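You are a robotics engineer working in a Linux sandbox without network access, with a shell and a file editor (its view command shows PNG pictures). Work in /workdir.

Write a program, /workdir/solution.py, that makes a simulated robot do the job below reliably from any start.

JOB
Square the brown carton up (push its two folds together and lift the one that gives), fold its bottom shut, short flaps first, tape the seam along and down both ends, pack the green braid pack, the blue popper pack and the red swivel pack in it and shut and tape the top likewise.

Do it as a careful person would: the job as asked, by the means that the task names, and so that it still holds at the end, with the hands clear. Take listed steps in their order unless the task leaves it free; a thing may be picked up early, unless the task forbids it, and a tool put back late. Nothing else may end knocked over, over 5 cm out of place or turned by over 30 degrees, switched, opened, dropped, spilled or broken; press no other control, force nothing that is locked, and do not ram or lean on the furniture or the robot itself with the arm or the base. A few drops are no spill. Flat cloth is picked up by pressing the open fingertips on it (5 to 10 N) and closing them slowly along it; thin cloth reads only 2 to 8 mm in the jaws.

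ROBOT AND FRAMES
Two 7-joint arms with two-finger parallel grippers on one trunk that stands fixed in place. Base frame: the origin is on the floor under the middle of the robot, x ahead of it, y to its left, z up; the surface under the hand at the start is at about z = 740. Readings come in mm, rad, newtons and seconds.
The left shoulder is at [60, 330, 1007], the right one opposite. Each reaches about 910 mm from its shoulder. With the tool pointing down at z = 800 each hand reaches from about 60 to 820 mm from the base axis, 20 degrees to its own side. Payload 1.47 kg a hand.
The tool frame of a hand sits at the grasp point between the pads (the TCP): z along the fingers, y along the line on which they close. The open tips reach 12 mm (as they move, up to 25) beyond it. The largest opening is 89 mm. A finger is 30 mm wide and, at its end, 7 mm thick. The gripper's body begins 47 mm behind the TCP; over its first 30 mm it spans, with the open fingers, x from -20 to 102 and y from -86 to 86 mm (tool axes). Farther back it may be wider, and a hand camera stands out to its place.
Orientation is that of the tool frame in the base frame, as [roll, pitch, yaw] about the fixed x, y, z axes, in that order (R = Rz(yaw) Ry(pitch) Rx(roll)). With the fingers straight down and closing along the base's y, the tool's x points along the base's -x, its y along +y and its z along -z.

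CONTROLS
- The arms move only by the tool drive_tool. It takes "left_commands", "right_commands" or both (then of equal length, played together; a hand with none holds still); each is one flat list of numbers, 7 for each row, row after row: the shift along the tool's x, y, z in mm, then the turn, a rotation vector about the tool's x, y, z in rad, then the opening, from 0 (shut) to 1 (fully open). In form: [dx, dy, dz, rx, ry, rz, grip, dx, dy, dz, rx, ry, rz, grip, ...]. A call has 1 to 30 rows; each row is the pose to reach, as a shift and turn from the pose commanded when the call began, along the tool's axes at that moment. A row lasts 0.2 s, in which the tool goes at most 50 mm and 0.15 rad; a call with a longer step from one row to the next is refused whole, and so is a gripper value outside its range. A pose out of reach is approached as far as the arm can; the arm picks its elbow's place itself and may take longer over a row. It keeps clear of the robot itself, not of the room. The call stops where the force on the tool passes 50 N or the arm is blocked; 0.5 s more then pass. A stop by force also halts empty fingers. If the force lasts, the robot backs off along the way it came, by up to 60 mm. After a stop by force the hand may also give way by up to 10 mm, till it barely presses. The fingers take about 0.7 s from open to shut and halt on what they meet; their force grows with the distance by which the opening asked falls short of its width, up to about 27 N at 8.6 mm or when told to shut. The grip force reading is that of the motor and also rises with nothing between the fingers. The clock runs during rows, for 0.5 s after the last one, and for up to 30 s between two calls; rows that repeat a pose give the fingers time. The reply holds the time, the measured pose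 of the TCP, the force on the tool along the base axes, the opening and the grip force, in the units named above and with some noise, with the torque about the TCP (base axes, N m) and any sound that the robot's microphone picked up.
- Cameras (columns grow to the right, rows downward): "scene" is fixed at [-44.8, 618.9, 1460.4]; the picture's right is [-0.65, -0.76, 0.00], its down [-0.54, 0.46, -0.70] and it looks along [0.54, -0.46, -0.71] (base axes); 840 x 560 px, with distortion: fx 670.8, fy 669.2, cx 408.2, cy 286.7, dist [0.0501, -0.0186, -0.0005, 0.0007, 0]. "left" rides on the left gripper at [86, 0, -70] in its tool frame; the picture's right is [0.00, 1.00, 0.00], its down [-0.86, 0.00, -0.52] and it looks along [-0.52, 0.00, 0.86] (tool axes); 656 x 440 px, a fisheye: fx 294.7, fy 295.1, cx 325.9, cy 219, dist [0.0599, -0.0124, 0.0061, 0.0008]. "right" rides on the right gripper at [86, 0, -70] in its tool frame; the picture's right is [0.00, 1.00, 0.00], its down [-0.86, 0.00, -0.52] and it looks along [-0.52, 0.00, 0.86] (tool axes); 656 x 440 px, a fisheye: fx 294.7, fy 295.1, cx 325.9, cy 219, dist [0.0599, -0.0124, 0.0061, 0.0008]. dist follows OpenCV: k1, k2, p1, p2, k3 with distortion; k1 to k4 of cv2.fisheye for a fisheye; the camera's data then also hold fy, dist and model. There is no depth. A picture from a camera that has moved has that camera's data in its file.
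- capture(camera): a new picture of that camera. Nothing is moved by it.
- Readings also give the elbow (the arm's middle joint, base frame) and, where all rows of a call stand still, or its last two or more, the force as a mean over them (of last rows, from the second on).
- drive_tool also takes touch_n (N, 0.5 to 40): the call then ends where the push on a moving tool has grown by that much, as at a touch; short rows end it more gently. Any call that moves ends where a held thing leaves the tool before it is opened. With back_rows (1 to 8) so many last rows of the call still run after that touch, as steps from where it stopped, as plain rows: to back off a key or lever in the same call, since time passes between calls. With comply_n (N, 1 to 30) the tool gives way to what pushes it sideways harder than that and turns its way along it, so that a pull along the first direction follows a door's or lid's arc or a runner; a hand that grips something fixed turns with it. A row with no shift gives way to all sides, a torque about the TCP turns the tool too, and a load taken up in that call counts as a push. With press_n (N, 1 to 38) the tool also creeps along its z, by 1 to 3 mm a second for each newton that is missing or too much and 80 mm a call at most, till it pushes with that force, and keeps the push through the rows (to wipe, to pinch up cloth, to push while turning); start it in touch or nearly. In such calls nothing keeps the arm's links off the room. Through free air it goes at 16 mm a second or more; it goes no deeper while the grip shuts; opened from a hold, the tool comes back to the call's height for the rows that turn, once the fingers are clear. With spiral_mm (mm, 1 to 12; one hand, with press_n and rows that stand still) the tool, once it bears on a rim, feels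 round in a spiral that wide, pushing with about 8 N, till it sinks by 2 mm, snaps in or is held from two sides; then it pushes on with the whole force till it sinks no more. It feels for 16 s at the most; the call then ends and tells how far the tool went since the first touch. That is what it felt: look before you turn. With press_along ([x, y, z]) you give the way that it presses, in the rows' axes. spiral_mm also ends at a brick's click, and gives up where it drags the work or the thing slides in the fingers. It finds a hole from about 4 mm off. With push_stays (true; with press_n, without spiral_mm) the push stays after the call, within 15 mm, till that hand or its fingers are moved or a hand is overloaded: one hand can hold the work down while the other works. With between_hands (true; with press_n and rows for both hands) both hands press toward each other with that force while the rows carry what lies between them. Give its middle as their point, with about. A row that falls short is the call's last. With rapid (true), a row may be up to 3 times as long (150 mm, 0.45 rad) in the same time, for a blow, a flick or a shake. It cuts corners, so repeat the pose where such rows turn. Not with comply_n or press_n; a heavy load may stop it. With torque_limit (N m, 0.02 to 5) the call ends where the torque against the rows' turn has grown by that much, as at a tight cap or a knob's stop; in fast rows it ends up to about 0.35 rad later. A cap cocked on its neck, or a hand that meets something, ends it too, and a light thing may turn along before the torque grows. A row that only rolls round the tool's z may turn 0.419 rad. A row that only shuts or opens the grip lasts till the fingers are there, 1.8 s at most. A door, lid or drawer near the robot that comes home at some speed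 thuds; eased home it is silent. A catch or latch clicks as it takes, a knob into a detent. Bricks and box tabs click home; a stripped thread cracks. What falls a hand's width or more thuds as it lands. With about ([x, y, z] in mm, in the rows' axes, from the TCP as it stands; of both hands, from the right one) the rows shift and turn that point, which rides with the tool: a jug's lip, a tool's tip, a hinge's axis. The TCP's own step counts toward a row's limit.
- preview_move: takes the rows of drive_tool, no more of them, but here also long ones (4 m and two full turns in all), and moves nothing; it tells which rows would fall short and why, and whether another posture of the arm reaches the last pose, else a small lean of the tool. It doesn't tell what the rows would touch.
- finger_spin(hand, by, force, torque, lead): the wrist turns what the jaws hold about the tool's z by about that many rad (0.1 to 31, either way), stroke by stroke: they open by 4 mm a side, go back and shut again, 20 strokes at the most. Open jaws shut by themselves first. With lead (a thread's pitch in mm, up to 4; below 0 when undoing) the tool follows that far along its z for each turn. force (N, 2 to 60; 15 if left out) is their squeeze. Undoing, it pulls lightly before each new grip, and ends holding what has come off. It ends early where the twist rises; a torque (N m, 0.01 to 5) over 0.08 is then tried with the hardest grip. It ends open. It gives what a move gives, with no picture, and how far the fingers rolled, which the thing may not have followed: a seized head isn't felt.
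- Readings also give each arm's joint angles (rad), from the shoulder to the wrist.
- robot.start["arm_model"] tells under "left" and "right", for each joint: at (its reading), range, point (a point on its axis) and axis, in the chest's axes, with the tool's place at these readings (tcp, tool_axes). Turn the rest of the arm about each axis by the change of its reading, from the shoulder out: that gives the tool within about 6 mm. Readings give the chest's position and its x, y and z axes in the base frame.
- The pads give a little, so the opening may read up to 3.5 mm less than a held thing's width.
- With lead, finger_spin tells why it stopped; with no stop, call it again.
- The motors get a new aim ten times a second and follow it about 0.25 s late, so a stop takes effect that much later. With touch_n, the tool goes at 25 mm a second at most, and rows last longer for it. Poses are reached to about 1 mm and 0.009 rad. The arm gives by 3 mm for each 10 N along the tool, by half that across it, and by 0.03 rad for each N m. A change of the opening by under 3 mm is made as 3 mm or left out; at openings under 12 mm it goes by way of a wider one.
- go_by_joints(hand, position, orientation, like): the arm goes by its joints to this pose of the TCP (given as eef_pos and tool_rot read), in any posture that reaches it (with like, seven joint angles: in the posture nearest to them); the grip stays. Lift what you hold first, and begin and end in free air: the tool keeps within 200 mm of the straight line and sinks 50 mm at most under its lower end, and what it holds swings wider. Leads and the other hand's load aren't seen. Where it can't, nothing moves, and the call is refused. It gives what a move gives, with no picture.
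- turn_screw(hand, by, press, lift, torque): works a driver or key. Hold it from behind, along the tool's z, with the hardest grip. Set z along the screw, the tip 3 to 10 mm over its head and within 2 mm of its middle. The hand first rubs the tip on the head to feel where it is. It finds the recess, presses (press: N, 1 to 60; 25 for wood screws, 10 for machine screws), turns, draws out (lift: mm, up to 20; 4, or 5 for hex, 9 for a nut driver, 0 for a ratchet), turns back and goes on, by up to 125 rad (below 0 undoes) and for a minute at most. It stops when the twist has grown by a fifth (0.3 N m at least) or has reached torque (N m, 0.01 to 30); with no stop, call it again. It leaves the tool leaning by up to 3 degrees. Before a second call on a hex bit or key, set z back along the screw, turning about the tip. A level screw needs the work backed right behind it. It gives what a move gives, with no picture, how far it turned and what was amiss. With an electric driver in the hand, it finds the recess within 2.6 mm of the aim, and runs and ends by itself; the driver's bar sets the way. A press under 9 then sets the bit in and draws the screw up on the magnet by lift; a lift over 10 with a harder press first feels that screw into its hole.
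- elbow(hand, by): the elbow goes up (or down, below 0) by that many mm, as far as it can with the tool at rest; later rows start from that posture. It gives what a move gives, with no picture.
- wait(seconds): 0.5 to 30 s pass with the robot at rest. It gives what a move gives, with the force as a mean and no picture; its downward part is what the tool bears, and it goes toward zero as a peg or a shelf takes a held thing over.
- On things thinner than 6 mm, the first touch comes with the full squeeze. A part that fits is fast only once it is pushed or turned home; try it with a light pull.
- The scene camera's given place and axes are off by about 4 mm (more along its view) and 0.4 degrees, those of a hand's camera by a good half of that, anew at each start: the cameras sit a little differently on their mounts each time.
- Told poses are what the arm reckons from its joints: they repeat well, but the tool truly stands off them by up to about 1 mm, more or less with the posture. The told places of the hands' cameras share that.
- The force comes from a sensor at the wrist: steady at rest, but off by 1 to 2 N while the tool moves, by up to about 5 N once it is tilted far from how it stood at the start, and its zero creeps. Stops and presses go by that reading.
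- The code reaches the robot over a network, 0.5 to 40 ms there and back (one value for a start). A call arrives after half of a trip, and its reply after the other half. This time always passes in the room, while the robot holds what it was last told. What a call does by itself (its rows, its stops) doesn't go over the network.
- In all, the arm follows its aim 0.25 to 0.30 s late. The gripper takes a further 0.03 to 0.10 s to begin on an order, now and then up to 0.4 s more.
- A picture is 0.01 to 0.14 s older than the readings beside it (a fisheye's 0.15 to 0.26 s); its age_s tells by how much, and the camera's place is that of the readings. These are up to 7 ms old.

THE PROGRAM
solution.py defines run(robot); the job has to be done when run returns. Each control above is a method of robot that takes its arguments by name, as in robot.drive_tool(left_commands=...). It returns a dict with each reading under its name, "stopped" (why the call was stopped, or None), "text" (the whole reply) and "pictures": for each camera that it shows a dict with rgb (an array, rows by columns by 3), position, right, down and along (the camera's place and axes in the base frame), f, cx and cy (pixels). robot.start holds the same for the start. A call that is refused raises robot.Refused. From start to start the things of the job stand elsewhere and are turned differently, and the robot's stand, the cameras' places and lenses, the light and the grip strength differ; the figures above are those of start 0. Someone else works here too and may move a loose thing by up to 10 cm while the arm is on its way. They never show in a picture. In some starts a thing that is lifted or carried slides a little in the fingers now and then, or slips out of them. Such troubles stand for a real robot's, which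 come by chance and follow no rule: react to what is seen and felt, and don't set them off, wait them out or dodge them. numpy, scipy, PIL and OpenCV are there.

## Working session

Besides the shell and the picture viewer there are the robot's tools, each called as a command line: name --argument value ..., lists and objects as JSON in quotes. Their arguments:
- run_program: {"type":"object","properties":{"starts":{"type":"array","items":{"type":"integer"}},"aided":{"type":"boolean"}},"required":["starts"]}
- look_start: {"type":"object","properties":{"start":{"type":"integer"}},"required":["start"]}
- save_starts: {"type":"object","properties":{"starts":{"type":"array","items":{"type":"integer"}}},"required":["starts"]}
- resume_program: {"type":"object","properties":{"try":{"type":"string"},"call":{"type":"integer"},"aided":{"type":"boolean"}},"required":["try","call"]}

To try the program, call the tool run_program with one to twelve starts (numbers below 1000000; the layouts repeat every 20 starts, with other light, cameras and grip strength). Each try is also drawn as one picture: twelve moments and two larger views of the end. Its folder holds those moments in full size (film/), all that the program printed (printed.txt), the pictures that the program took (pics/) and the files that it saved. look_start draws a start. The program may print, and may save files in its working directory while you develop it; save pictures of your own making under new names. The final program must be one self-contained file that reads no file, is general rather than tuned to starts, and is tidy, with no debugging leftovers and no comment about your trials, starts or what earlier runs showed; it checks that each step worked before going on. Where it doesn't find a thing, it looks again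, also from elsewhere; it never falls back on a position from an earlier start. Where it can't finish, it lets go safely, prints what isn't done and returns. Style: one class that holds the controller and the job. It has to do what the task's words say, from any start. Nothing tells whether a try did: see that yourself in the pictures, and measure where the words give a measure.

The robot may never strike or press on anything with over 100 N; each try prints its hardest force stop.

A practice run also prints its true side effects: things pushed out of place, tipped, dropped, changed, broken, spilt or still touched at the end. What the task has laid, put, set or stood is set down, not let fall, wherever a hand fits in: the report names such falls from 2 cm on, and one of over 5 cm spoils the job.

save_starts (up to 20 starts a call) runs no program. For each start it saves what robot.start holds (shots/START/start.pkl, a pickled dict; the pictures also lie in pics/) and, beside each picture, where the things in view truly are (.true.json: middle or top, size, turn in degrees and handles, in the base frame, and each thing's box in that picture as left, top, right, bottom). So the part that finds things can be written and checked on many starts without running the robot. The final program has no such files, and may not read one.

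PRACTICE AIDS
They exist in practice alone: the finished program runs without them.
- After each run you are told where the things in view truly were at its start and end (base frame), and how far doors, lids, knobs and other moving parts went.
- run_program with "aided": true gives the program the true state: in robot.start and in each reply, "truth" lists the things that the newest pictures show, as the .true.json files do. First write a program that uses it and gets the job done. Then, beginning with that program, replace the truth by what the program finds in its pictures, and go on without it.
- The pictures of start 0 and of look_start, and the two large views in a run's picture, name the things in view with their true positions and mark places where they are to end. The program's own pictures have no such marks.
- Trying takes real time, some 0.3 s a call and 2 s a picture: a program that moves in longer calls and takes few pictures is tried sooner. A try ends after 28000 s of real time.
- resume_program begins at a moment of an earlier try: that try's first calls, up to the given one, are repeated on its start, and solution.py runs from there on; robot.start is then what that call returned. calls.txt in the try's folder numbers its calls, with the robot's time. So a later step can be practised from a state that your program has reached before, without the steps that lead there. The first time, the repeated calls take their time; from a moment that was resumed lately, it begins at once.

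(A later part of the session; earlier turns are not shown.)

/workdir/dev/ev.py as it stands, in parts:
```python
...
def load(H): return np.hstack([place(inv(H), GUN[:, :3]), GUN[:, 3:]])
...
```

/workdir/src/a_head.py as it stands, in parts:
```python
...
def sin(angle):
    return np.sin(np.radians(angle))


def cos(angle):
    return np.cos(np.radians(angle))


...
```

```bash
cd /workdir; sed -n 1230,1590p solution.py
```

```text
    def gun_place(self, reach):
        """The gun's own place, shifted till it is as far from the shoulder as a slanted grasp needs."""
        home = self.gun if self.gun_home is None else self.gun_home
        return shift(max(reach - norm(home[:2, 3] - LEFT_SHOULDER), 0) * np.array([.95, .35, 0]), home)

    def grasp_gun(self, way):
        self.set_grip(left=.6)
        way = self.grasp('left', lambda: {'left': way()}, self.find_gun, HANDLE_WIDTH)
        self.gun_home = self.gun if self.gun_home is None else self.gun_home
        return way

    def fetch_gun(self):
        """Draws a gun nearer that has fallen too far off for a grasp from above."""
        for _ in range(5):
            out = np.append((self.gun @ STEEP_GRASP)[:2, 3] - LEFT_SHOULDER, 0)
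            if norm(out) < 640:
                return
            self.set_grip(left=0)
            self.drag(lambda: touching(place(self.gun, [20, -20, 29]), aim(unit(out) - Z, Z), (-15, 0, 25)),
                      -80 * unit(out), self.find_gun)
        raise RuntimeError('the tape gun lies out of reach')

    def slide_gun(self, reach):
        """Takes the lying gun from above, slides it to its place and turns it there, head away from the carton."""
        def way():
            goal, start = self.gun_place(reach), self.gun @ STEEP_GRASP
            turn = wrap(heading(goal) - 90) - wrap(heading(self.gun) - 90)
            there = [pose((goal @ STEEP_GRASP)[:3, 3], rot(Z, t * turn) @ start[:3, :3]) for t in np.linspace(0, 1, 4)]
            return [shift(130 * Z, start), start, *there, shift(130 * Z, there[-1])]
        if moved(self.gun, self.gun_place(reach), 360) > 25:
            way = self.grasp_gun(way)
            self.drive({'left': way[2:-1]}, step=8, turn=4)
            self.gun = self.gun_place(reach)
            self.set_grip(left=.6)
            self.drive({'left': way[-1]}, step=15)
            if self.find_gun() > 25:
                raise RuntimeError('the tape gun is not in its place')

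    def turn_gun_over(self):
        """Lifts the flipped gun by its tail and rolls it; set down head first, it swivels till it lies flat."""
        def way():
            rolling = [(-60, 320, 35, -roll) for roll in (0, 60, 120, 180)]
            laying = [(150 - 275 * sin(lean), 275 * cos(lean) - 29, slant, 180)
                      for lean, slant in ((15, 90), (40, 90), (55, 75), (70, 55), (80, 32))]
            stations = [(-125, 130, 35, 0), (-125, 2, 35, 0), *rolling, (60, 290, 90, 180),
                        *laying, (-150, 130, 32, 180)]
            return [self.gun @ pose([x, -17, z], slanted(slant) @ rot(Z, roll)) for x, z, slant, roll in stations]
        way = self.grasp_gun(way)
        self.load['left'] = carried(inv(way[1]) @ self.gun, GUN_BALLS)
        self.drive({'left': way[2:8]}, step=20)
        self.drive({'left': way[8:-1]}, step=8, turn=4)
        self.load['left'], self.flipped = None, False
        self.set_grip(left=.6)
        self.drive({'left': way[-1]}, step=15)
        self.travel('left', [self.gun @ shift(130 * Z, STEEP_GRASP)])
        self.find_gun()

    def lay_gun(self, reach):
        """Puts a gun right that has fallen or lies amiss."""
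        self.fetch_gun()
        if self.flipped:
            self.slide_gun(580)
            self.turn_gun_over()
        self.slide_gun(reach)

    def take_gun(self):
        def way():
            if moved(self.gun, self.gun_place(510)) > 45:
                raise RuntimeError('the tape gun has been moved')
            grasp = self.gun @ GUN_GRASP
            return [shift(130 * Z, grasp), grasp, shift(260 * Z, grasp), self.gun_ready()]
        self.gun_grasp = GUN_GRASP
        way = self.grasp_gun(way)
        self.load['left'] = carried(inv(GUN_GRASP), GUN_BALLS)
        self.nudge('left', 30 * Z, step=6)
        self.drive({'left': way[2]}, step=20)
        self.check_gun()

    def is_tacked(self):
        view, = self.watch(['right'])
        tacked = np.median([self.tape_contrast(view, y) for y in (45, 60, 75)]) > LEAST_CONTRAST
        self.flaps[self.upper_end()][2:] = 90 if tacked else 51
        return tacked

    def is_taped(self):
        """Glare may hide the glossy tape from one place, so the hands may look again from lower down."""
        views = []
        for low in (False, True):
            views += self.watch(low=low)
            lid = [max(self.tape_contrast(view, y) for view in views) for y in range(-100, 101, 50)]
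            ends = [max(self.tape_contrast(view, SIDE[hand] * HALF_LENGTH, -30)
                        for view in views if view['hand'] == hand) for hand in HANDS]
            if min(lid + ends) > LEAST_CONTRAST:
                return True
        return False

    def tape(self, roll):
        """The right hand holds the carton whenever the gun moves near it."""
        self.lay_gun(510)
        self.turn_to(roll, TAPING_YAW)
        if not (self.attempt and self.is_taped()):
            self.take_gun()
            if not self.is_tacked():
                self.tack()
                if not self.is_tacked():
                    raise RuntimeError('the tape does not keep the flaps shut')
            self.lay_strip()
            self.put_back('left')
            self.find_gun()
            self.let_up()
            if not self.is_taped():
                raise RuntimeError('the tape does not reach along the seam and down both ends')

    def hold_down(self, holder, obstacles, force):
        """Presses on the flaps with the right hand, whose pose at a height over them the holder gives."""
        flaps = self.carton_top() - self.lid()[2, 3]
        self.set_grip(right=.65)
        self.approach(lambda: {'right': [holder(flaps + 65), holder(0)]}, lambda: self.find_box(['right']), obstacles)
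        self.drive({'right': holder(flaps + 12)}, step=20)
        self.drive({'right': holder(4)}, step=6)
        self.press('right', force)
        if abs((self.at('right') - holder(0))[2, 3]) > 7:
            raise RuntimeError('the flaps do not shut')

    def let_up(self):
        if (self.at('right') - self.lid())[2, 3] < 60:
            self.nudge('right', 20 * Z, step=4)
            self.nudge('right', [-40, -40, 110], step=20, loose=True)

    def sweep_of(self, way):
        """Balls that fill the left arm and the gun along a way."""
        return self.balls('left', self.postures('left', way, NOTHING)[1][0]).reshape(-1, 4)

    def tack(self):
        """Holds the long flaps shut and tapes them together beside the hand."""
        def holder(up):
            return self.lid() @ touching([0, -75, up], rot(X, 30) @ aim(-Z, -Y), (15, 0, 20))
        self.hold_down(holder, self.sweep_of(self.tack_way()), 14)
        self.travel('left', [self.gun_ready(), *self.tack_way()])
        self.check_gun()
        way = self.tack_way()
        self.travel('left', way)
        self.drive({'left': way[1]}, step=20, rest=1)
        if not self.push('left', -Z, 7, 25):
            raise RuntimeError('the roller did not meet the flaps')
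        self.nudge('left', way[3][:3, 3] - way[2][:3, 3], step=5)
        self.nudge('left', 15 * Z, step=5)
        self.drive({'left': [way[4], self.gun_ready()]}, step=15, loose=True)
        self.let_up()
        self.flaps[self.upper_end()][:] = 90

    def lay_strip(self):
        """Holds the carton and lays one strip up one end, along the seam and down the other end."""
        def holder(up):
            return self.lid() @ touching([72, -70, up], rot(Z, -22) @ rot(Y, 29) @ UPRIGHT, (15, 0, 20))

        def offset(y, z, slope):
            return self.box[:3, :3].T @ (self.aimed['left'] - self.with_gun(y, z, slope))[:3, 3]
        self.hold_down(holder, self.sweep_of(self.strip_way()), 20)
        self.travel('left', self.strip_way())
        self.check_gun()
        way, seam, end, bite = self.strip_way(), self.box[:3, 1], HALF_LENGTH + ROLLER_RADIUS, 5
        self.drive({'left': way[:2]})
        self.drive({'left': way[2]}, step=15, rest=1)
        zero = self.force('left')
        if not self.push('left', seam, 5.5, 35, give=1.6):
            raise RuntimeError('the roller did not meet the end wall')
        deep = offset(-end, -50, 90)[1]
        self.drive({'left': [self.with_gun(deep - end, -4, 90), self.with_gun(deep + 6 - end, 6, 90),
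                             self.with_gun(-100, ROLLER_RADIUS - bite, 87)]}, step=4)
        for y, slope in ((-40, 72), (30, 55), (HALF_LENGTH - 25, 36), (HALF_LENGTH - 5, 30)):
            bite += np.clip(.7 * (7 - self.pushing('left', -Z, zero)), -4, 4)
            self.drive({'left': self.with_gun(y, ROLLER_RADIUS - bite, slope)}, step=5)
        # The roller goes round the rim without pressing, or it would catch there.
        self.drive({'left': [self.with_gun(end - 3, ROLLER_RADIUS - bite, 28), self.with_gun(end + 8, 2, 28),
                             self.with_gun(end + 8, -20, 28)]}, step=4, rest=1)
        zero = self.force('left')
        for _ in range(2):
            if not self.push('left', -seam, 5.5, 30, zero, give=1.6):
                raise RuntimeError('the roller did not meet the other end wall')
            self.nudge('left', -16 * Z, step=4)
        self.nudge('left', 25 * seam, step=5)
        self.drive({'left': way[-2:]}, step=15, loose=True)

    # ------------------------------------------------------------------ packing

    def room_beside(self, colour, packs, at=0, span=40):
        """How far the other packs keep from the sides of a pack, within a span of a place along it."""
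        others = [outline(T, self.size[other]) for other, T in packs.items() if other != colour]
        x, y, _ = place(inv(packs[colour]), np.reshape(others, (-1, 3))).T
        return np.abs(y[np.abs(x - at) < span]).min(initial=999) - self.size[colour][1] / 2

    def gripper_gap(self, grasp):
        return self.carton_gap(carried(grasp, GRIPPER_BALLS)[None])[0]

    def on_pack(self, colour):
        """Of the two grasps on a pack, half a turn apart, the one that suits its berth and spares the carton."""
        def merit(grasp):
            return grasp[:3, 0] @ rot(Z, BERTHS[colour].turn / 3)[:, 0] + min(self.gripper_gap(grasp), 25) / 5
        grasps = [self.packs[colour] @ pose(0 * Z, rot(Z, half)) @ self.in_hand(colour) for half in (0, 180)]
        return max(grasps, key=merit)

    def make_way(self, colour):
        """Sets the carton aside if it stands in the hand's way to a pack."""
        balls = carried(self.on_pack(colour), GRIPPER_BALLS)
        if self.carton_gap(balls[None])[0] < 15:
            shifts = np.array(sorted(itertools.product((0, 30, 60), range(-80, 81, 20), [0], [0]), key=norm))
            self.carry(shift(shifts[np.argmax(np.minimum(self.carton_gap(balls - shifts[:, None]), 35)), :3], self.box))

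    def free_pack(self, colour):
        """Makes room for a finger beside a pack, by sliding it or its neighbour aside."""
        for by, which, end in itertools.product(sorted(range(-70, 71, 10), key=abs), self.packs, (-1, 1)):
            after, at = {**self.packs, which: self.packs[which] @ pose(by * Y)}, end * (self.size[which][0] / 2 - 3)
            rooms = [self.room_beside(which, packs, at, 18) for packs in (self.packs, after)]
            rooms += [self.room_beside(which, after, 0, abs(at) + 6) + 10, self.room_beside(colour, after) - 8]
            if min(rooms) > FINGER_ROOM and (after[which][2, 3] < BOARD - 1 or self.on_board(after[which], 10)):
                return self.slide_pack(which, at, by)
        raise RuntimeError(f'no room beside the {colour} pack')

    def slide_pack(self, colour, at, by):
        """Takes a pack by an end that stands out and slides it sideways."""
        def plan():
            grasp = touching([at, 0, height - 15], aim(-Z, -at * X), (0, 0, 22))
            return {'right': [self.packs[colour] @ shift([0, y, z], grasp)
                              for y, z in ((0, 130), (0, 0), (by, 0), (by, 130))]}
        _, width, height = self.size[colour]
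        self.set_grip(right=(width + 13) / 89)
        way = self.grasp('right', plan, lambda: self.find_pack(colour), width)
        self.drive({'right': way[2]}, step=5)
        self.set_grip(right=(width + 13) / 89)
        self.drive({'right': way[3]}, step=15)
        self.packs[colour] = self.packs[colour] @ pose(by * Y)
        self.find_pack(colour)

    def in_hand(self, colour):
        (length, _, height), berth = self.size[colour], BERTHS[colour]
        return touching([-berth.ahead * length / PACKS[colour][0], 0, height - 15],
                        rot(Y, berth.lean) @ UPRIGHT, (0, 0, 22))

    def entry(self, colour):
        """The right hand's way from over the carton, where it leans toward its shoulder, down to a pack's berth."""
        (turn, lean, x, y, _), grasp = BERTHS[colour], self.in_hand(colour)
        low, rim = FLOOR + grasp[2, 3], HALF_HEIGHT + LONG_HINGE[2] + LONG_FLAP
        if turn:
            stations = ((0, .7 * y, rim + 60), (0, .7 * y, rim), (0, .7 * y, low + 50),
                        (0, y, low + 46), (0, y, low + 4))
        else:       # the camera just fits between the long flaps: it goes in first and leans on the far one
            stations = [(x + aside, y, z) for aside, z in (
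                (-6, rim + 60), (-7, rim), (-8, rim - 55), (-8, rim - 73), (8, rim - 74), (8, rim - 90),
                (0, rim - 100), (0, low + 4))]
        return [self.box @ pose(station, rot(X, 10 * (k == 0)) @ rot(Z, turn) @ grasp[:3, :3])
                for k, station in enumerate(stations)]

    def take_pack(self, colour):
        def plan():
            grasp, entry = self.on_pack(colour), self.entry(colour)
            if self.room_beside(colour, self.packs) < FINGER_ROOM or self.gripper_gap(grasp) < 10:
                raise RuntimeError(f'no room beside the {colour} pack')
            return {'right': [shift(130 * Z, grasp), grasp, shift(220 * Z, grasp),
                              shift(15 * Z, entry[0]), entry[1], entry[-1]]}
        self.make_way(colour)
        if self.room_beside(colour, self.packs) < FINGER_ROOM + 3:
            self.free_pack(colour)
        length, width, _ = self.size[colour]
        self.set_grip(right=(width + 13) / 89)
        way = self.grasp('right', plan, lambda: self.find_pack(colour), width)
        self.lifted = colour
        ends = np.array([[x, 0, 15, 26] for x in (26 - length / 2, length / 2 - 26)])
        self.load['right'] = carried(inv(self.in_hand(colour)), ends)
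        self.nudge('right', 20 * Z, step=6)
        self.drive({'right': way[2]}, step=25)

    def put_in(self, colour):
        """Sets the held pack on the carton's floor or, if that has failed twice, on a pack that lies in its berth."""
        way = self.entry(colour)
        self.travel('right', [shift(15 * Z, way[0]), way[1], way[-1]])
        self.find_box()
        way = self.entry(colour)
        self.drive({'right': way[0]})
        touched = self.drive({'right': way[1:]}, step=5, touch_n=6)
        if touched and (self.at('right') - way[-1])[2, 3] > (10 if self.attempt < 2 else 40):
            raise RuntimeError('the hand did not get into the carton')
        if not self.push('right', -Z, 2.5, 20):
            raise RuntimeError("the carton's floor was not felt")
        self.load['right'] = None
        self.set_grip(right=(self.size[colour][1] + 6) / 89)
        self.nudge('right', 25 * Z, step=6)
        out = shift((way[1] - self.aimed['right'])[2, 3] * Z, self.aimed['right'])
        self.drive({'right': [out, way[0]]}, step=12, loose=True)

    def in_carton(self, colour):
        """Whether the cameras see 12 square cm of a pack's colour inside the carton."""
        views = self.watch()
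        inside = place(self.box, list(itertools.product(range(-75, 76, 10), range(-110, 111, 10), [FLOOR + 25])))
        return max(np.count_nonzero(self.sample(view, self.coloured(view, colour) * view['clear'], inside))
                   for view in views) > 12

    def pack(self, colour):
        """A pack that has slipped from the fingers may lie in the carton already."""
        if not (self.attempt and self.in_carton(colour)):
            self.take_pack(colour)
            self.put_in(colour)
            if not self.in_carton(colour):
                raise RuntimeError(f'the {colour} pack is not seen in the carton')
        del self.packs[colour]

    # ------------------------------------------------------------------ the job

    def steps(self):
        return [('finding the things', lambda: self.spot is not None or self.survey()),
                ('squaring the carton', self.square),
                ('folding the bottom', lambda: self.fold(180)),
                ('taping the bottom', lambda: self.tape(180)),
                ('standing it upright', lambda: self.turn_to(0)),
                *[(f'packing the {colour} pack', lambda colour=colour: self.pack(colour)) for colour in PACKS],
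                ('folding the top', lambda: self.fold(0)),
                ('taping the top', lambda: self.tape(0)),
                ('putting the tape gun in its place', lambda: self.lay_gun(0))]

    def let_go(self):
        """Gets clear after a failure and puts back what the hands hold."""
        self.back_off()
        for hand in HANDS:
            if self.load[hand] is not None:
                self.put_back(hand)

    def persist(self, step):
        """Tries a step several times. Gives what went wrong at last, or None."""
        for self.attempt in range(6):
            try:
                if self.attempt:
                    self.let_go()
                    self.survey()
                step()
                return None
            except (RuntimeError, self.robot.Refused) as error:
                trouble = error
        return trouble

    def work(self):
        steps = self.steps()
        for done, (_, step) in enumerate(steps):
            trouble = self.persist(step)
            if trouble:
                with suppress(RuntimeError, self.robot.Refused):
                    self.let_go()
                    if self.gun_home is not None:
                        self.lay_gun(0)
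                print(f'Stopped because {trouble}. Not done: ' + '; '.join(name for name, _ in steps[done:]) + '.')
                return
        print('The carton is packed and taped.')


def run(robot):
    CartonPacker(robot).work()
```

```bash
cd /workdir; ls runs/056_start39/pics | head -12; ls runs/056_start39/pics | grep png | tr '\n' ' '; cat runs/056_start39/pics/$(ls runs/056_start39/pics | grep json | tail -1)
```

```text
000_left.json
000_left.png
000_right.json
000_right.png
000_scene.json
000_scene.png
005_right.json
005_right.png
014_right.json
014_right.png
018_right.json
018_right.png
000_left.png 000_right.png 000_scene.png 005_right.png 014_right.png 018_right.png 021_right.png 026_left.png 029_left.png 033_left.png 037_left.png 045_left.png 046_right.png 086_left.png 087_right.png 105_left.png 106_right.png 127_left.png 128_right.png 135_left.png 136_right.png 149_left.png 150_right.png 161_left.png 162_right.png 177_left.png 178_right.png 193_left.png 194_right.png 205_left.png 206_right.png 227_left.png 228_right.png 236_left.png 238_left.png 245_left.png 246_right.png 250_right.png 262_left.png 277_right.png 282_right.png 292_left.png 321_left.png 329_left.png 338_left.png 339_right.png 350_left.png 351_right.png 373_left.png 374_right.png 390_left.png 391_right.png 407_left.png 408_right.png 424_left.png 425_right.png 442_left.png 443_right.png 454_right.png 456_right.png 464_left.png 465_right.png 477_left.png 478_right.png 482_right.png 484_right.png 493_left.png 494_right.png 505_left.png 506_right.png 510_right.png 512_right.png 521_left.png 522_right.png 534_left.png 536_right.png 542_left.png 543_right.png 554_left.png 555_right.png 565_left.png 566_right.png 579_left.png 580_right.png 594_left.png 595_right.png 610_left.png 611_right.png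 633_left.png 634_right.png 645_left.png 647_left.png 654_left.png 655_right.png 667_right.png 673_left.png 694_right.png 703_right.png 712_left.png 751_left.png 763_right.png 766_right.png 771_left.png 779_left.png 789_left.png 790_right.png {"position": [269.2, -13.4, 1115.0], "right": [0.6408, -0.7677, 0.0033], "down": [-0.654, -0.5481, -0.5215], "along": [0.4021, 0.3321, -0.8532], "f": 294.7, "cx": 325.9, "cy": 219.0, "fy": 295.1, "dist": [0.0599, -0.0124, 0.0061, 0.0008], "model": "fisheye", "age_s": 0.242}
```

```bash
cd /workdir; cat > dev/sheet.py <<'EOF'
"""Contact sheet per run: bottom tape (left/right end), packs inside, top tape (left/right end)."""
import sys, glob, os, re
import cv2, numpy as np
run, out = sys.argv[1], sys.argv[2]
starts = sys.argv[3:]
rows = []
for s in starts:
    d = f'runs/{run}_start{s}/pics/'
    pics = sorted((int(os.path.basename(p).split('_')[0]), os.path.basename(p).split('_')[1][:-4], p) for p in glob.glob(d + '*.png') if 'scene' not in p)
    pics = [p for p in pics if p[0] > 0]
    seq, items, i = '', [], 0
    while i < len(pics):
        if i + 1 < len(pics) and pics[i][1] == 'left' and pics[i + 1][1] == 'right' and pics[i + 1][0] - pics[i][0] <= 2:
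            seq += 'P'; items.append((pics[i][2], pics[i + 1][2])); i += 2
        else:
            seq += pics[i][1][0]; items.append((pics[i][2],)); i += 1
    tapes = [m.end() - 1 for m in re.finditer('rl{3,}P', seq)]
    packs = [m.end() - 1 for m in re.finditer('rrPP', seq)]
    print(s, seq, tapes, packs)
    sel = [*items[tapes[0]], items[packs[-1]][0], items[packs[-1]][1], *items[tapes[-1]]]
    tiles = []
    for p in sel:
        im = cv2.imread(p)[40:330, 170:490]
        im = cv2.resize(im, (256, 232), interpolation=cv2.INTER_AREA)
        cv2.putText(im, f'{s} ' + os.path.basename(p)[:-4], (3, 14), 0, .45, (0, 255, 255), 1)
        tiles.append(im)
    rows.append(np.hstack(tiles))
cv2.imwrite(out, np.vstack(rows))
EOF
python3 dev/sheet.py 056 tmp/sheet056a.png 39 40 41 42 43; python3 dev/sheet.py 056 tmp/sheet056b.png 44 45 46 47 48
```

```text
39 rrrrllllPPPPPPPPPPPllPrlrrlllPPPPPPPrrPPrrPPrrPPPPPPPPPllPrlrrllrrllP [8, 29] [39, 43, 47]
40 rrrrllllPPPPPPPPPPPPPllPrlrrlllPPPPPPPrrPPrrPPrrPPPPPPPPPllPrlrrlllP [8, 31, 67] [41, 45, 49]
41 rrrrllllPPPPPPPPPPPllPrlrrlllPPPPPPPrrPPrrPPrrPPPPPPPPPllPrlrrlllP [8, 29, 65] [39, 43, 47]
42 rrrrllllPPPPPPPPPlllPPllPrlrrlllPPPPPPPrrPPrrPPrrrrPPPPPPPPPllPrlrrlllPlll [8, 32, 70] [42, 46, 52]
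43 rrrrllllPPPPPPPPPPPlllPPllPrlrrlllPPPPPPPPrrPPrrPPrrPPPPPPPPPllPrlrrlllPlll [8, 34, 71] [45, 49, 53]
44 rrrrllllPPPPPPPPPPPPPlllPPllPrlrrlllPPPPPPPrrPPrrPPrrPPPPPPPPPllPrlrrlllPlll [8, 36, 72] [46, 50, 54]
45 rrrrllllPPPPPPPPPlllPPllPrlrrlllPPPPPPPrrPPrrPPrrPPPPPPPPPllPrlrrlllPlll [8, 32, 68] [42, 46, 50]
46 rrrrllllPPPPPPPPPPPlllPPllPrlrrlllPPPPPPPrrPPrrPPrrPPPPPPPPPllPrlrrllrrlllllllrrlllllllllllPlll [8, 34, 91] [44, 48, 52]
47 rrrrllllPPPPPPPPPPPlllPPllPrlrrlllPPPPPPPrrPPrrPPrrPPPPPPPPPllPrlrrlllPlll [8, 34, 70] [44, 48, 52]
48 rrrrllllPPPPPPPPPPPlllPPllPrlrrlllPPPPPPPrrPPrrPPrrPPPPPPPPPllPrlrrlllPlll [8, 34, 70] [44, 48, 52]
```

```bash
cd /workdir; sed -i 's/sel = \[\*items\[tapes\[0\]\], \(.*\), \*items\[tapes\[-1\]\]\]/sel = [*items[tapes[1]], \1, *items[seq.rindex("P")]]/' dev/sheet.py; python3 dev/sheet.py 056 tmp/sheet056a.png 39 40 41 42 43 >/dev/null; python3 dev/sheet.py 056 tmp/sheet056b.png 44 45 46 47 48 > /dev/null; sed -n '655,731p' runs/056_start39/calls.txt | awk '{printf "%s %s %s | ", $1,$2,$4; for(i=5;i<=NF;i++) printf "%s ", $i}' | cut -c1-3500
```

```text
655 1127.0 capture | 656 1129.8 drive_tool | 657 1132.2 drive_tool | 658 1134.5 drive_tool | 659 1135.7 drive_tool | 660 1136.7 drive_tool | 661 1141.7 drive_tool | 662 1146.9 drive_tool | 663 1152.7 drive_tool | 664 1158.5 drive_tool | 665 1160.6 drive_tool | 666 1165.0 drive_tool | 667 1166.6 drive_tool | 668 1167.8 drive_tool | 669 1168.7 drive_tool | 670 1169.7 drive_tool | 671 1170.7 drive_tool | 672 1171.7 drive_tool | 673 1172.7 drive_tool | 674 1173.8 drive_tool | 675 1175.0 drive_tool | 676 1176.2 drive_tool | 677 1177.4 drive_tool | 678 1178.6 drive_tool | 679 1179.8 drive_tool | 680 1181.3 wait | 681 1183.1 drive_tool | 682 1185.0 drive_tool | 683 1186.5 drive_tool | 684 1188.3 drive_tool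 | 685 1191.1 drive_tool | 686 1191.2 preview_move | 687 1192.7 go_by_joints | 688 1194.0 go_by_joints | 689 1195.8 go_by_joints | 690 1197.4 go_by_joints | 691 1197.5 preview_move | 692 1198.2 drive_tool | 693 1198.7 capture | 694 1202.9 drive_tool | 695 1205.1 drive_tool | 696 1206.0 drive_tool | 697 1207.0 drive_tool | 698 1208.0 drive_tool | 699 1209.4 drive_tool | 700 1210.8 drive_tool | 701 1212.2 drive_tool | 702 1213.2 drive_tool | 703 1213.2 preview_move | 704 1216.2 drive_tool | 705 1216.6 capture | 706 1216.7 preview_move | 707 1217.9 drive_tool | 708 1218.3 capture | 709 1219.9 drive_tool | 710 1220.0 preview_move | 711 1221.8 drive_tool | 712 1222.2 capture | 713 1222.3 preview_move | 714 1224.0 go_by_joints | 715 1225.5 go_by_joints | 716 1227.2 go_by_joints | 717 1229.5 go_by_joints | 718 1229.6 preview_move | 719 1230.5 drive_tool | 720 1230.9 capture | 721 1241.5 preview_move | 722 1244.1 drive_tool | 723 1244.2 preview_move | 724 1245.8 go_by_joints | 725 1247.5 go_by_joints | 726 1249.0 go_by_joints | 727 1249.8 go_by_joints | 728 1249.8 preview_move | 729 1250.6 drive_tool | 730 1251.0 capture | 731 1251.5 capture | 
```

View /workdir/tmp/sheet056a.png

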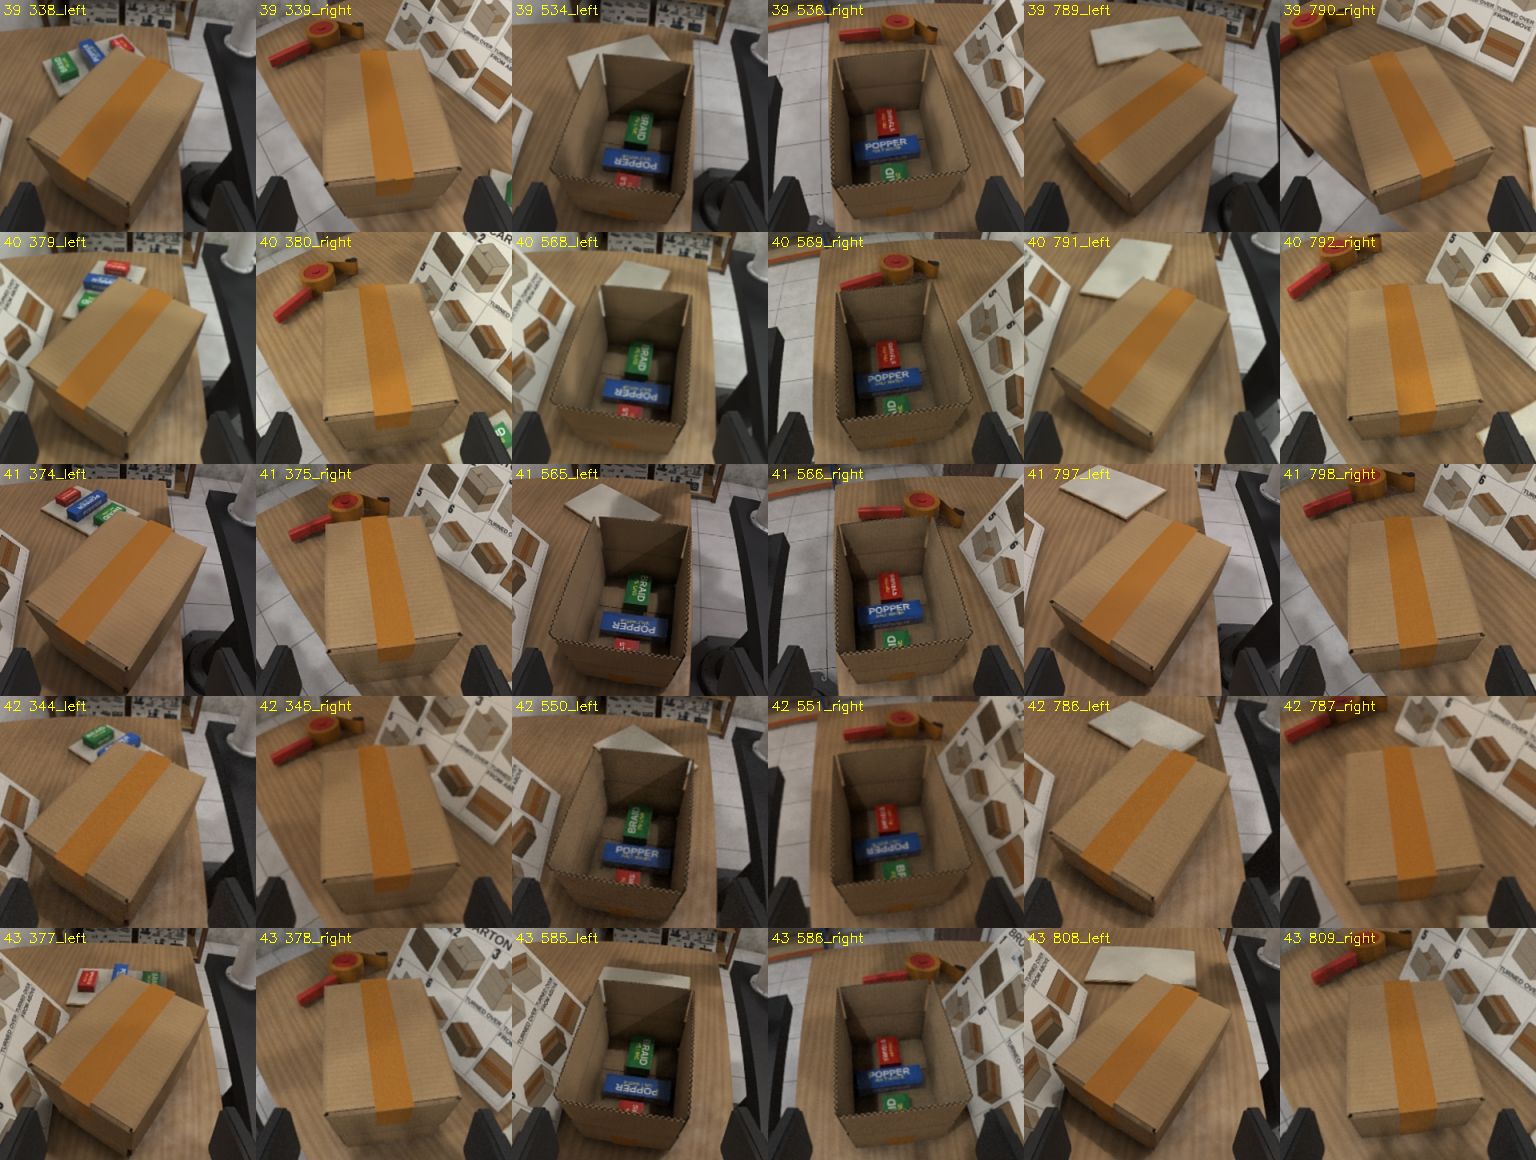

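View /workdir/tmp/sheet056b.png

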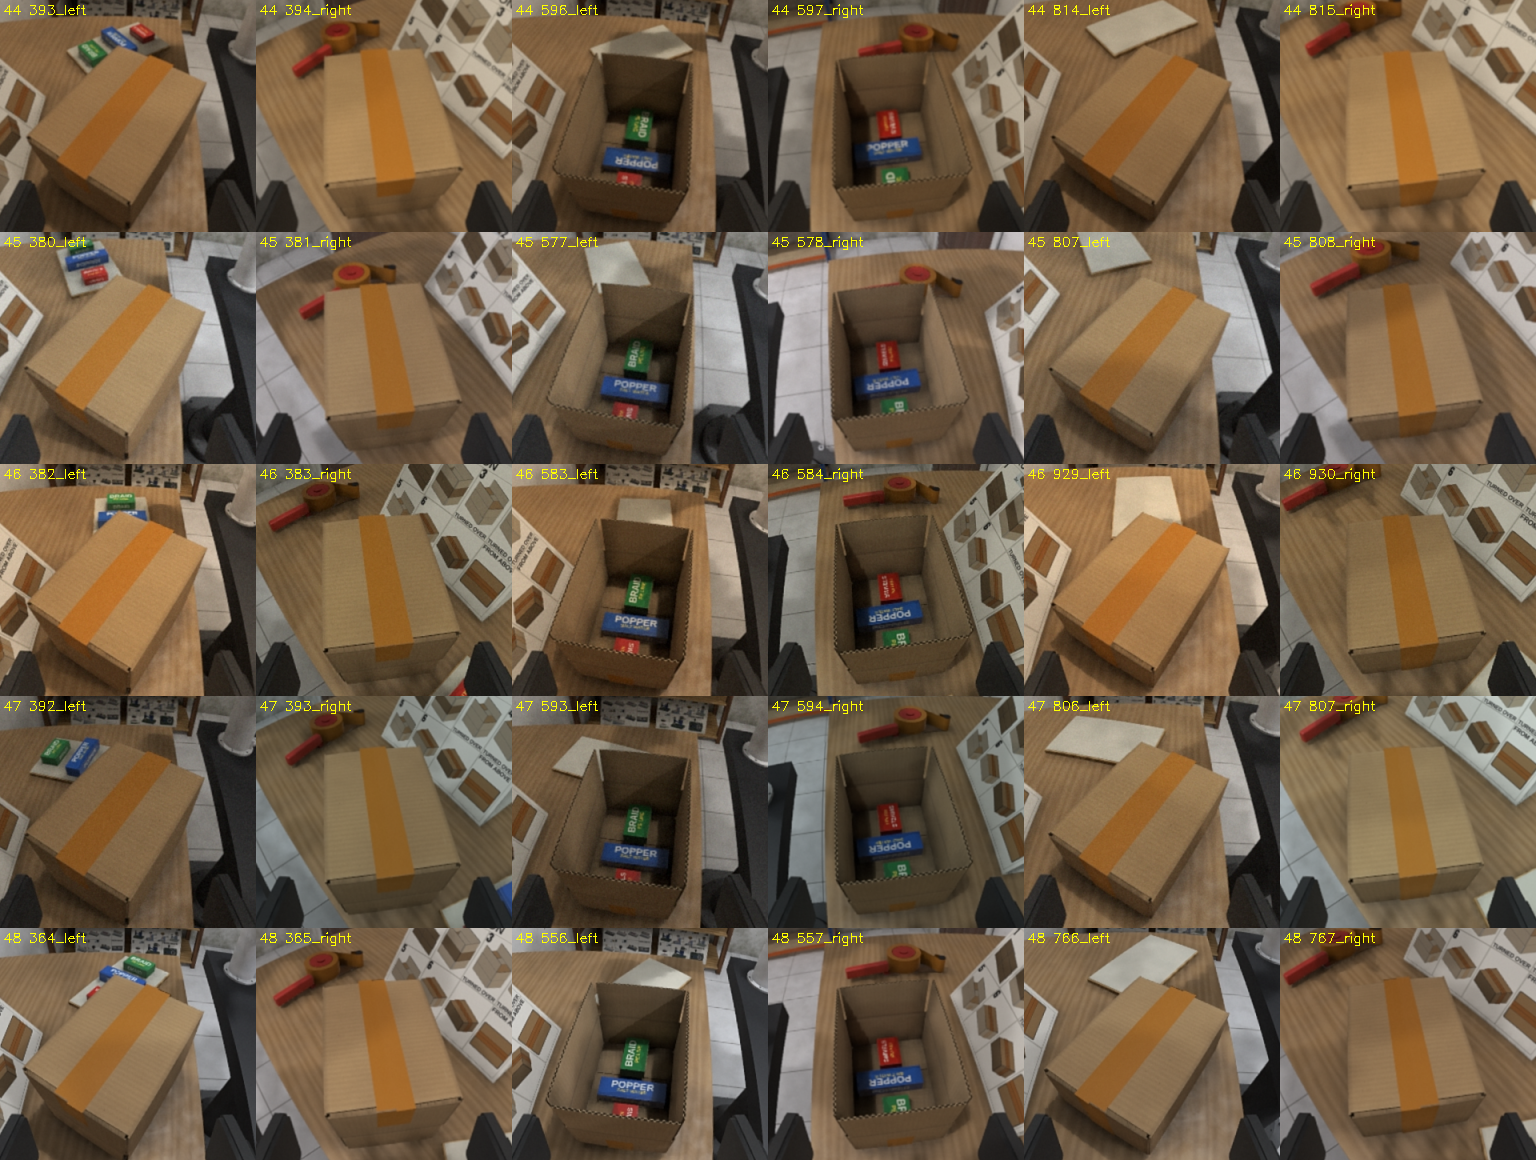

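```bash
cd /workdir; cat > dev/ends.py <<'EOF'
"""Rectified end walls after the bottom and the top taping (1 px = 1 mm, ticks each 25 mm below the rim)."""
import sys, glob, os, re, json
import cv2, numpy as np
run, out = sys.argv[1], sys.argv[2]
def items_of(d):
    pics = sorted((int(os.path.basename(p).split('_')[0]), os.path.basename(p).split('_')[1][:-4], p) for p in glob.glob(d + '*.png') if 'scene' not in p)
    pics = [p for p in pics if p[0] > 0]
    seq, items, i = '', [], 0
    while i < len(pics):
        if i + 1 < len(pics) and pics[i][1] == 'left' and pics[i + 1][1] == 'right' and pics[i + 1][0] - pics[i][0] <= 2:
            seq += 'P'; items.append((pics[i][2], pics[i + 1][2])); i += 2
        else:
            seq += pics[i][1][0]; items.append((pics[i][2],)); i += 1
    return seq, items
def rect(p, side, top):
    c = json.load(open(p[:-4] + '.json')); P, A = np.array(c['position']), np.array(c['along'])
    m = P + A * (top - 110 - P[2]) / A[2]
    yaw = np.radians(-30); ex, ey = np.array([np.cos(yaw), np.sin(yaw), 0]), np.array([-np.sin(yaw), np.cos(yaw), 0])
    u, v = np.meshgrid(np.arange(-100, 100, .8), np.arange(20, -125, -.8))
    pts = np.array([m[0], m[1], top]) - side * u[..., None] * ex + side * 123.3 * ey + v[..., None] * np.array([0, 0, 1])
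    L = (pts - P) @ np.array([c['right'], c['down'], c['along']]).T
    r = np.hypot(L[..., 0], L[..., 1]); t = np.arctan2(r, L[..., 2]); k = c['dist']
    s = t * (1 + t**2 * (k[0] + t**2 * (k[1] + t**2 * (k[2] + t**2 * k[3])))) / r
    im = cv2.remap(cv2.imread(p), np.float32(c['cx'] + c['f'] * s * L[..., 0]), np.float32(c['cy'] + c['fy'] * s * L[..., 1]), cv2.INTER_CUBIC)
    f = np.log(im.astype(np.float32) + 6); g = cv2.GaussianBlur(f[..., 2] - f[..., 0], None, 1.2)
    g = np.uint8(np.clip((g - np.median(g[40:120])) * 300 + 70, 0, 255))
    im = np.uint8(np.clip(im * (130 / np.median(im[40:120, :, 2])), 0, 255))
    im[:, 165:] = cv2.cvtColor(g[:, 83:168], cv2.COLOR_GRAY2BGR)
    for z in (0, 25, 50, 75, 100):
        cv2.line(im, (155, int((20 + z) / .8)), (170, int((20 + z) / .8)), (0, 255, 0), 1)
    cv2.putText(im, p.split('/')[1][9:] + ' ' + os.path.basename(p)[:-4], (3, 14), 0, .45, (0, 255, 255), 1)
    return im
rows = []
for s in sys.argv[3:]:
    seq, items = items_of(f'runs/{run}_start{s}/pics/')
    tapes = [m.end() - 1 for m in re.finditer('rl{2,}P', seq)]
    b, t = items[tapes[1]], items[seq.rindex('P')]
    rows.append(np.hstack([rect(b[0], 1, 928.3), rect(b[1], -1, 928.3), rect(t[0], 1, 844.6), rect(t[1], -1, 844.6)]))
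cv2.imwrite(out, np.vstack(rows))
EOF
python3 dev/ends.py 056 tmp/ends056a.png 39 40 41 42 43; python3 dev/ends.py 056 tmp/ends056b.png 44 45 46 47 48
```

```text
(no output)
```

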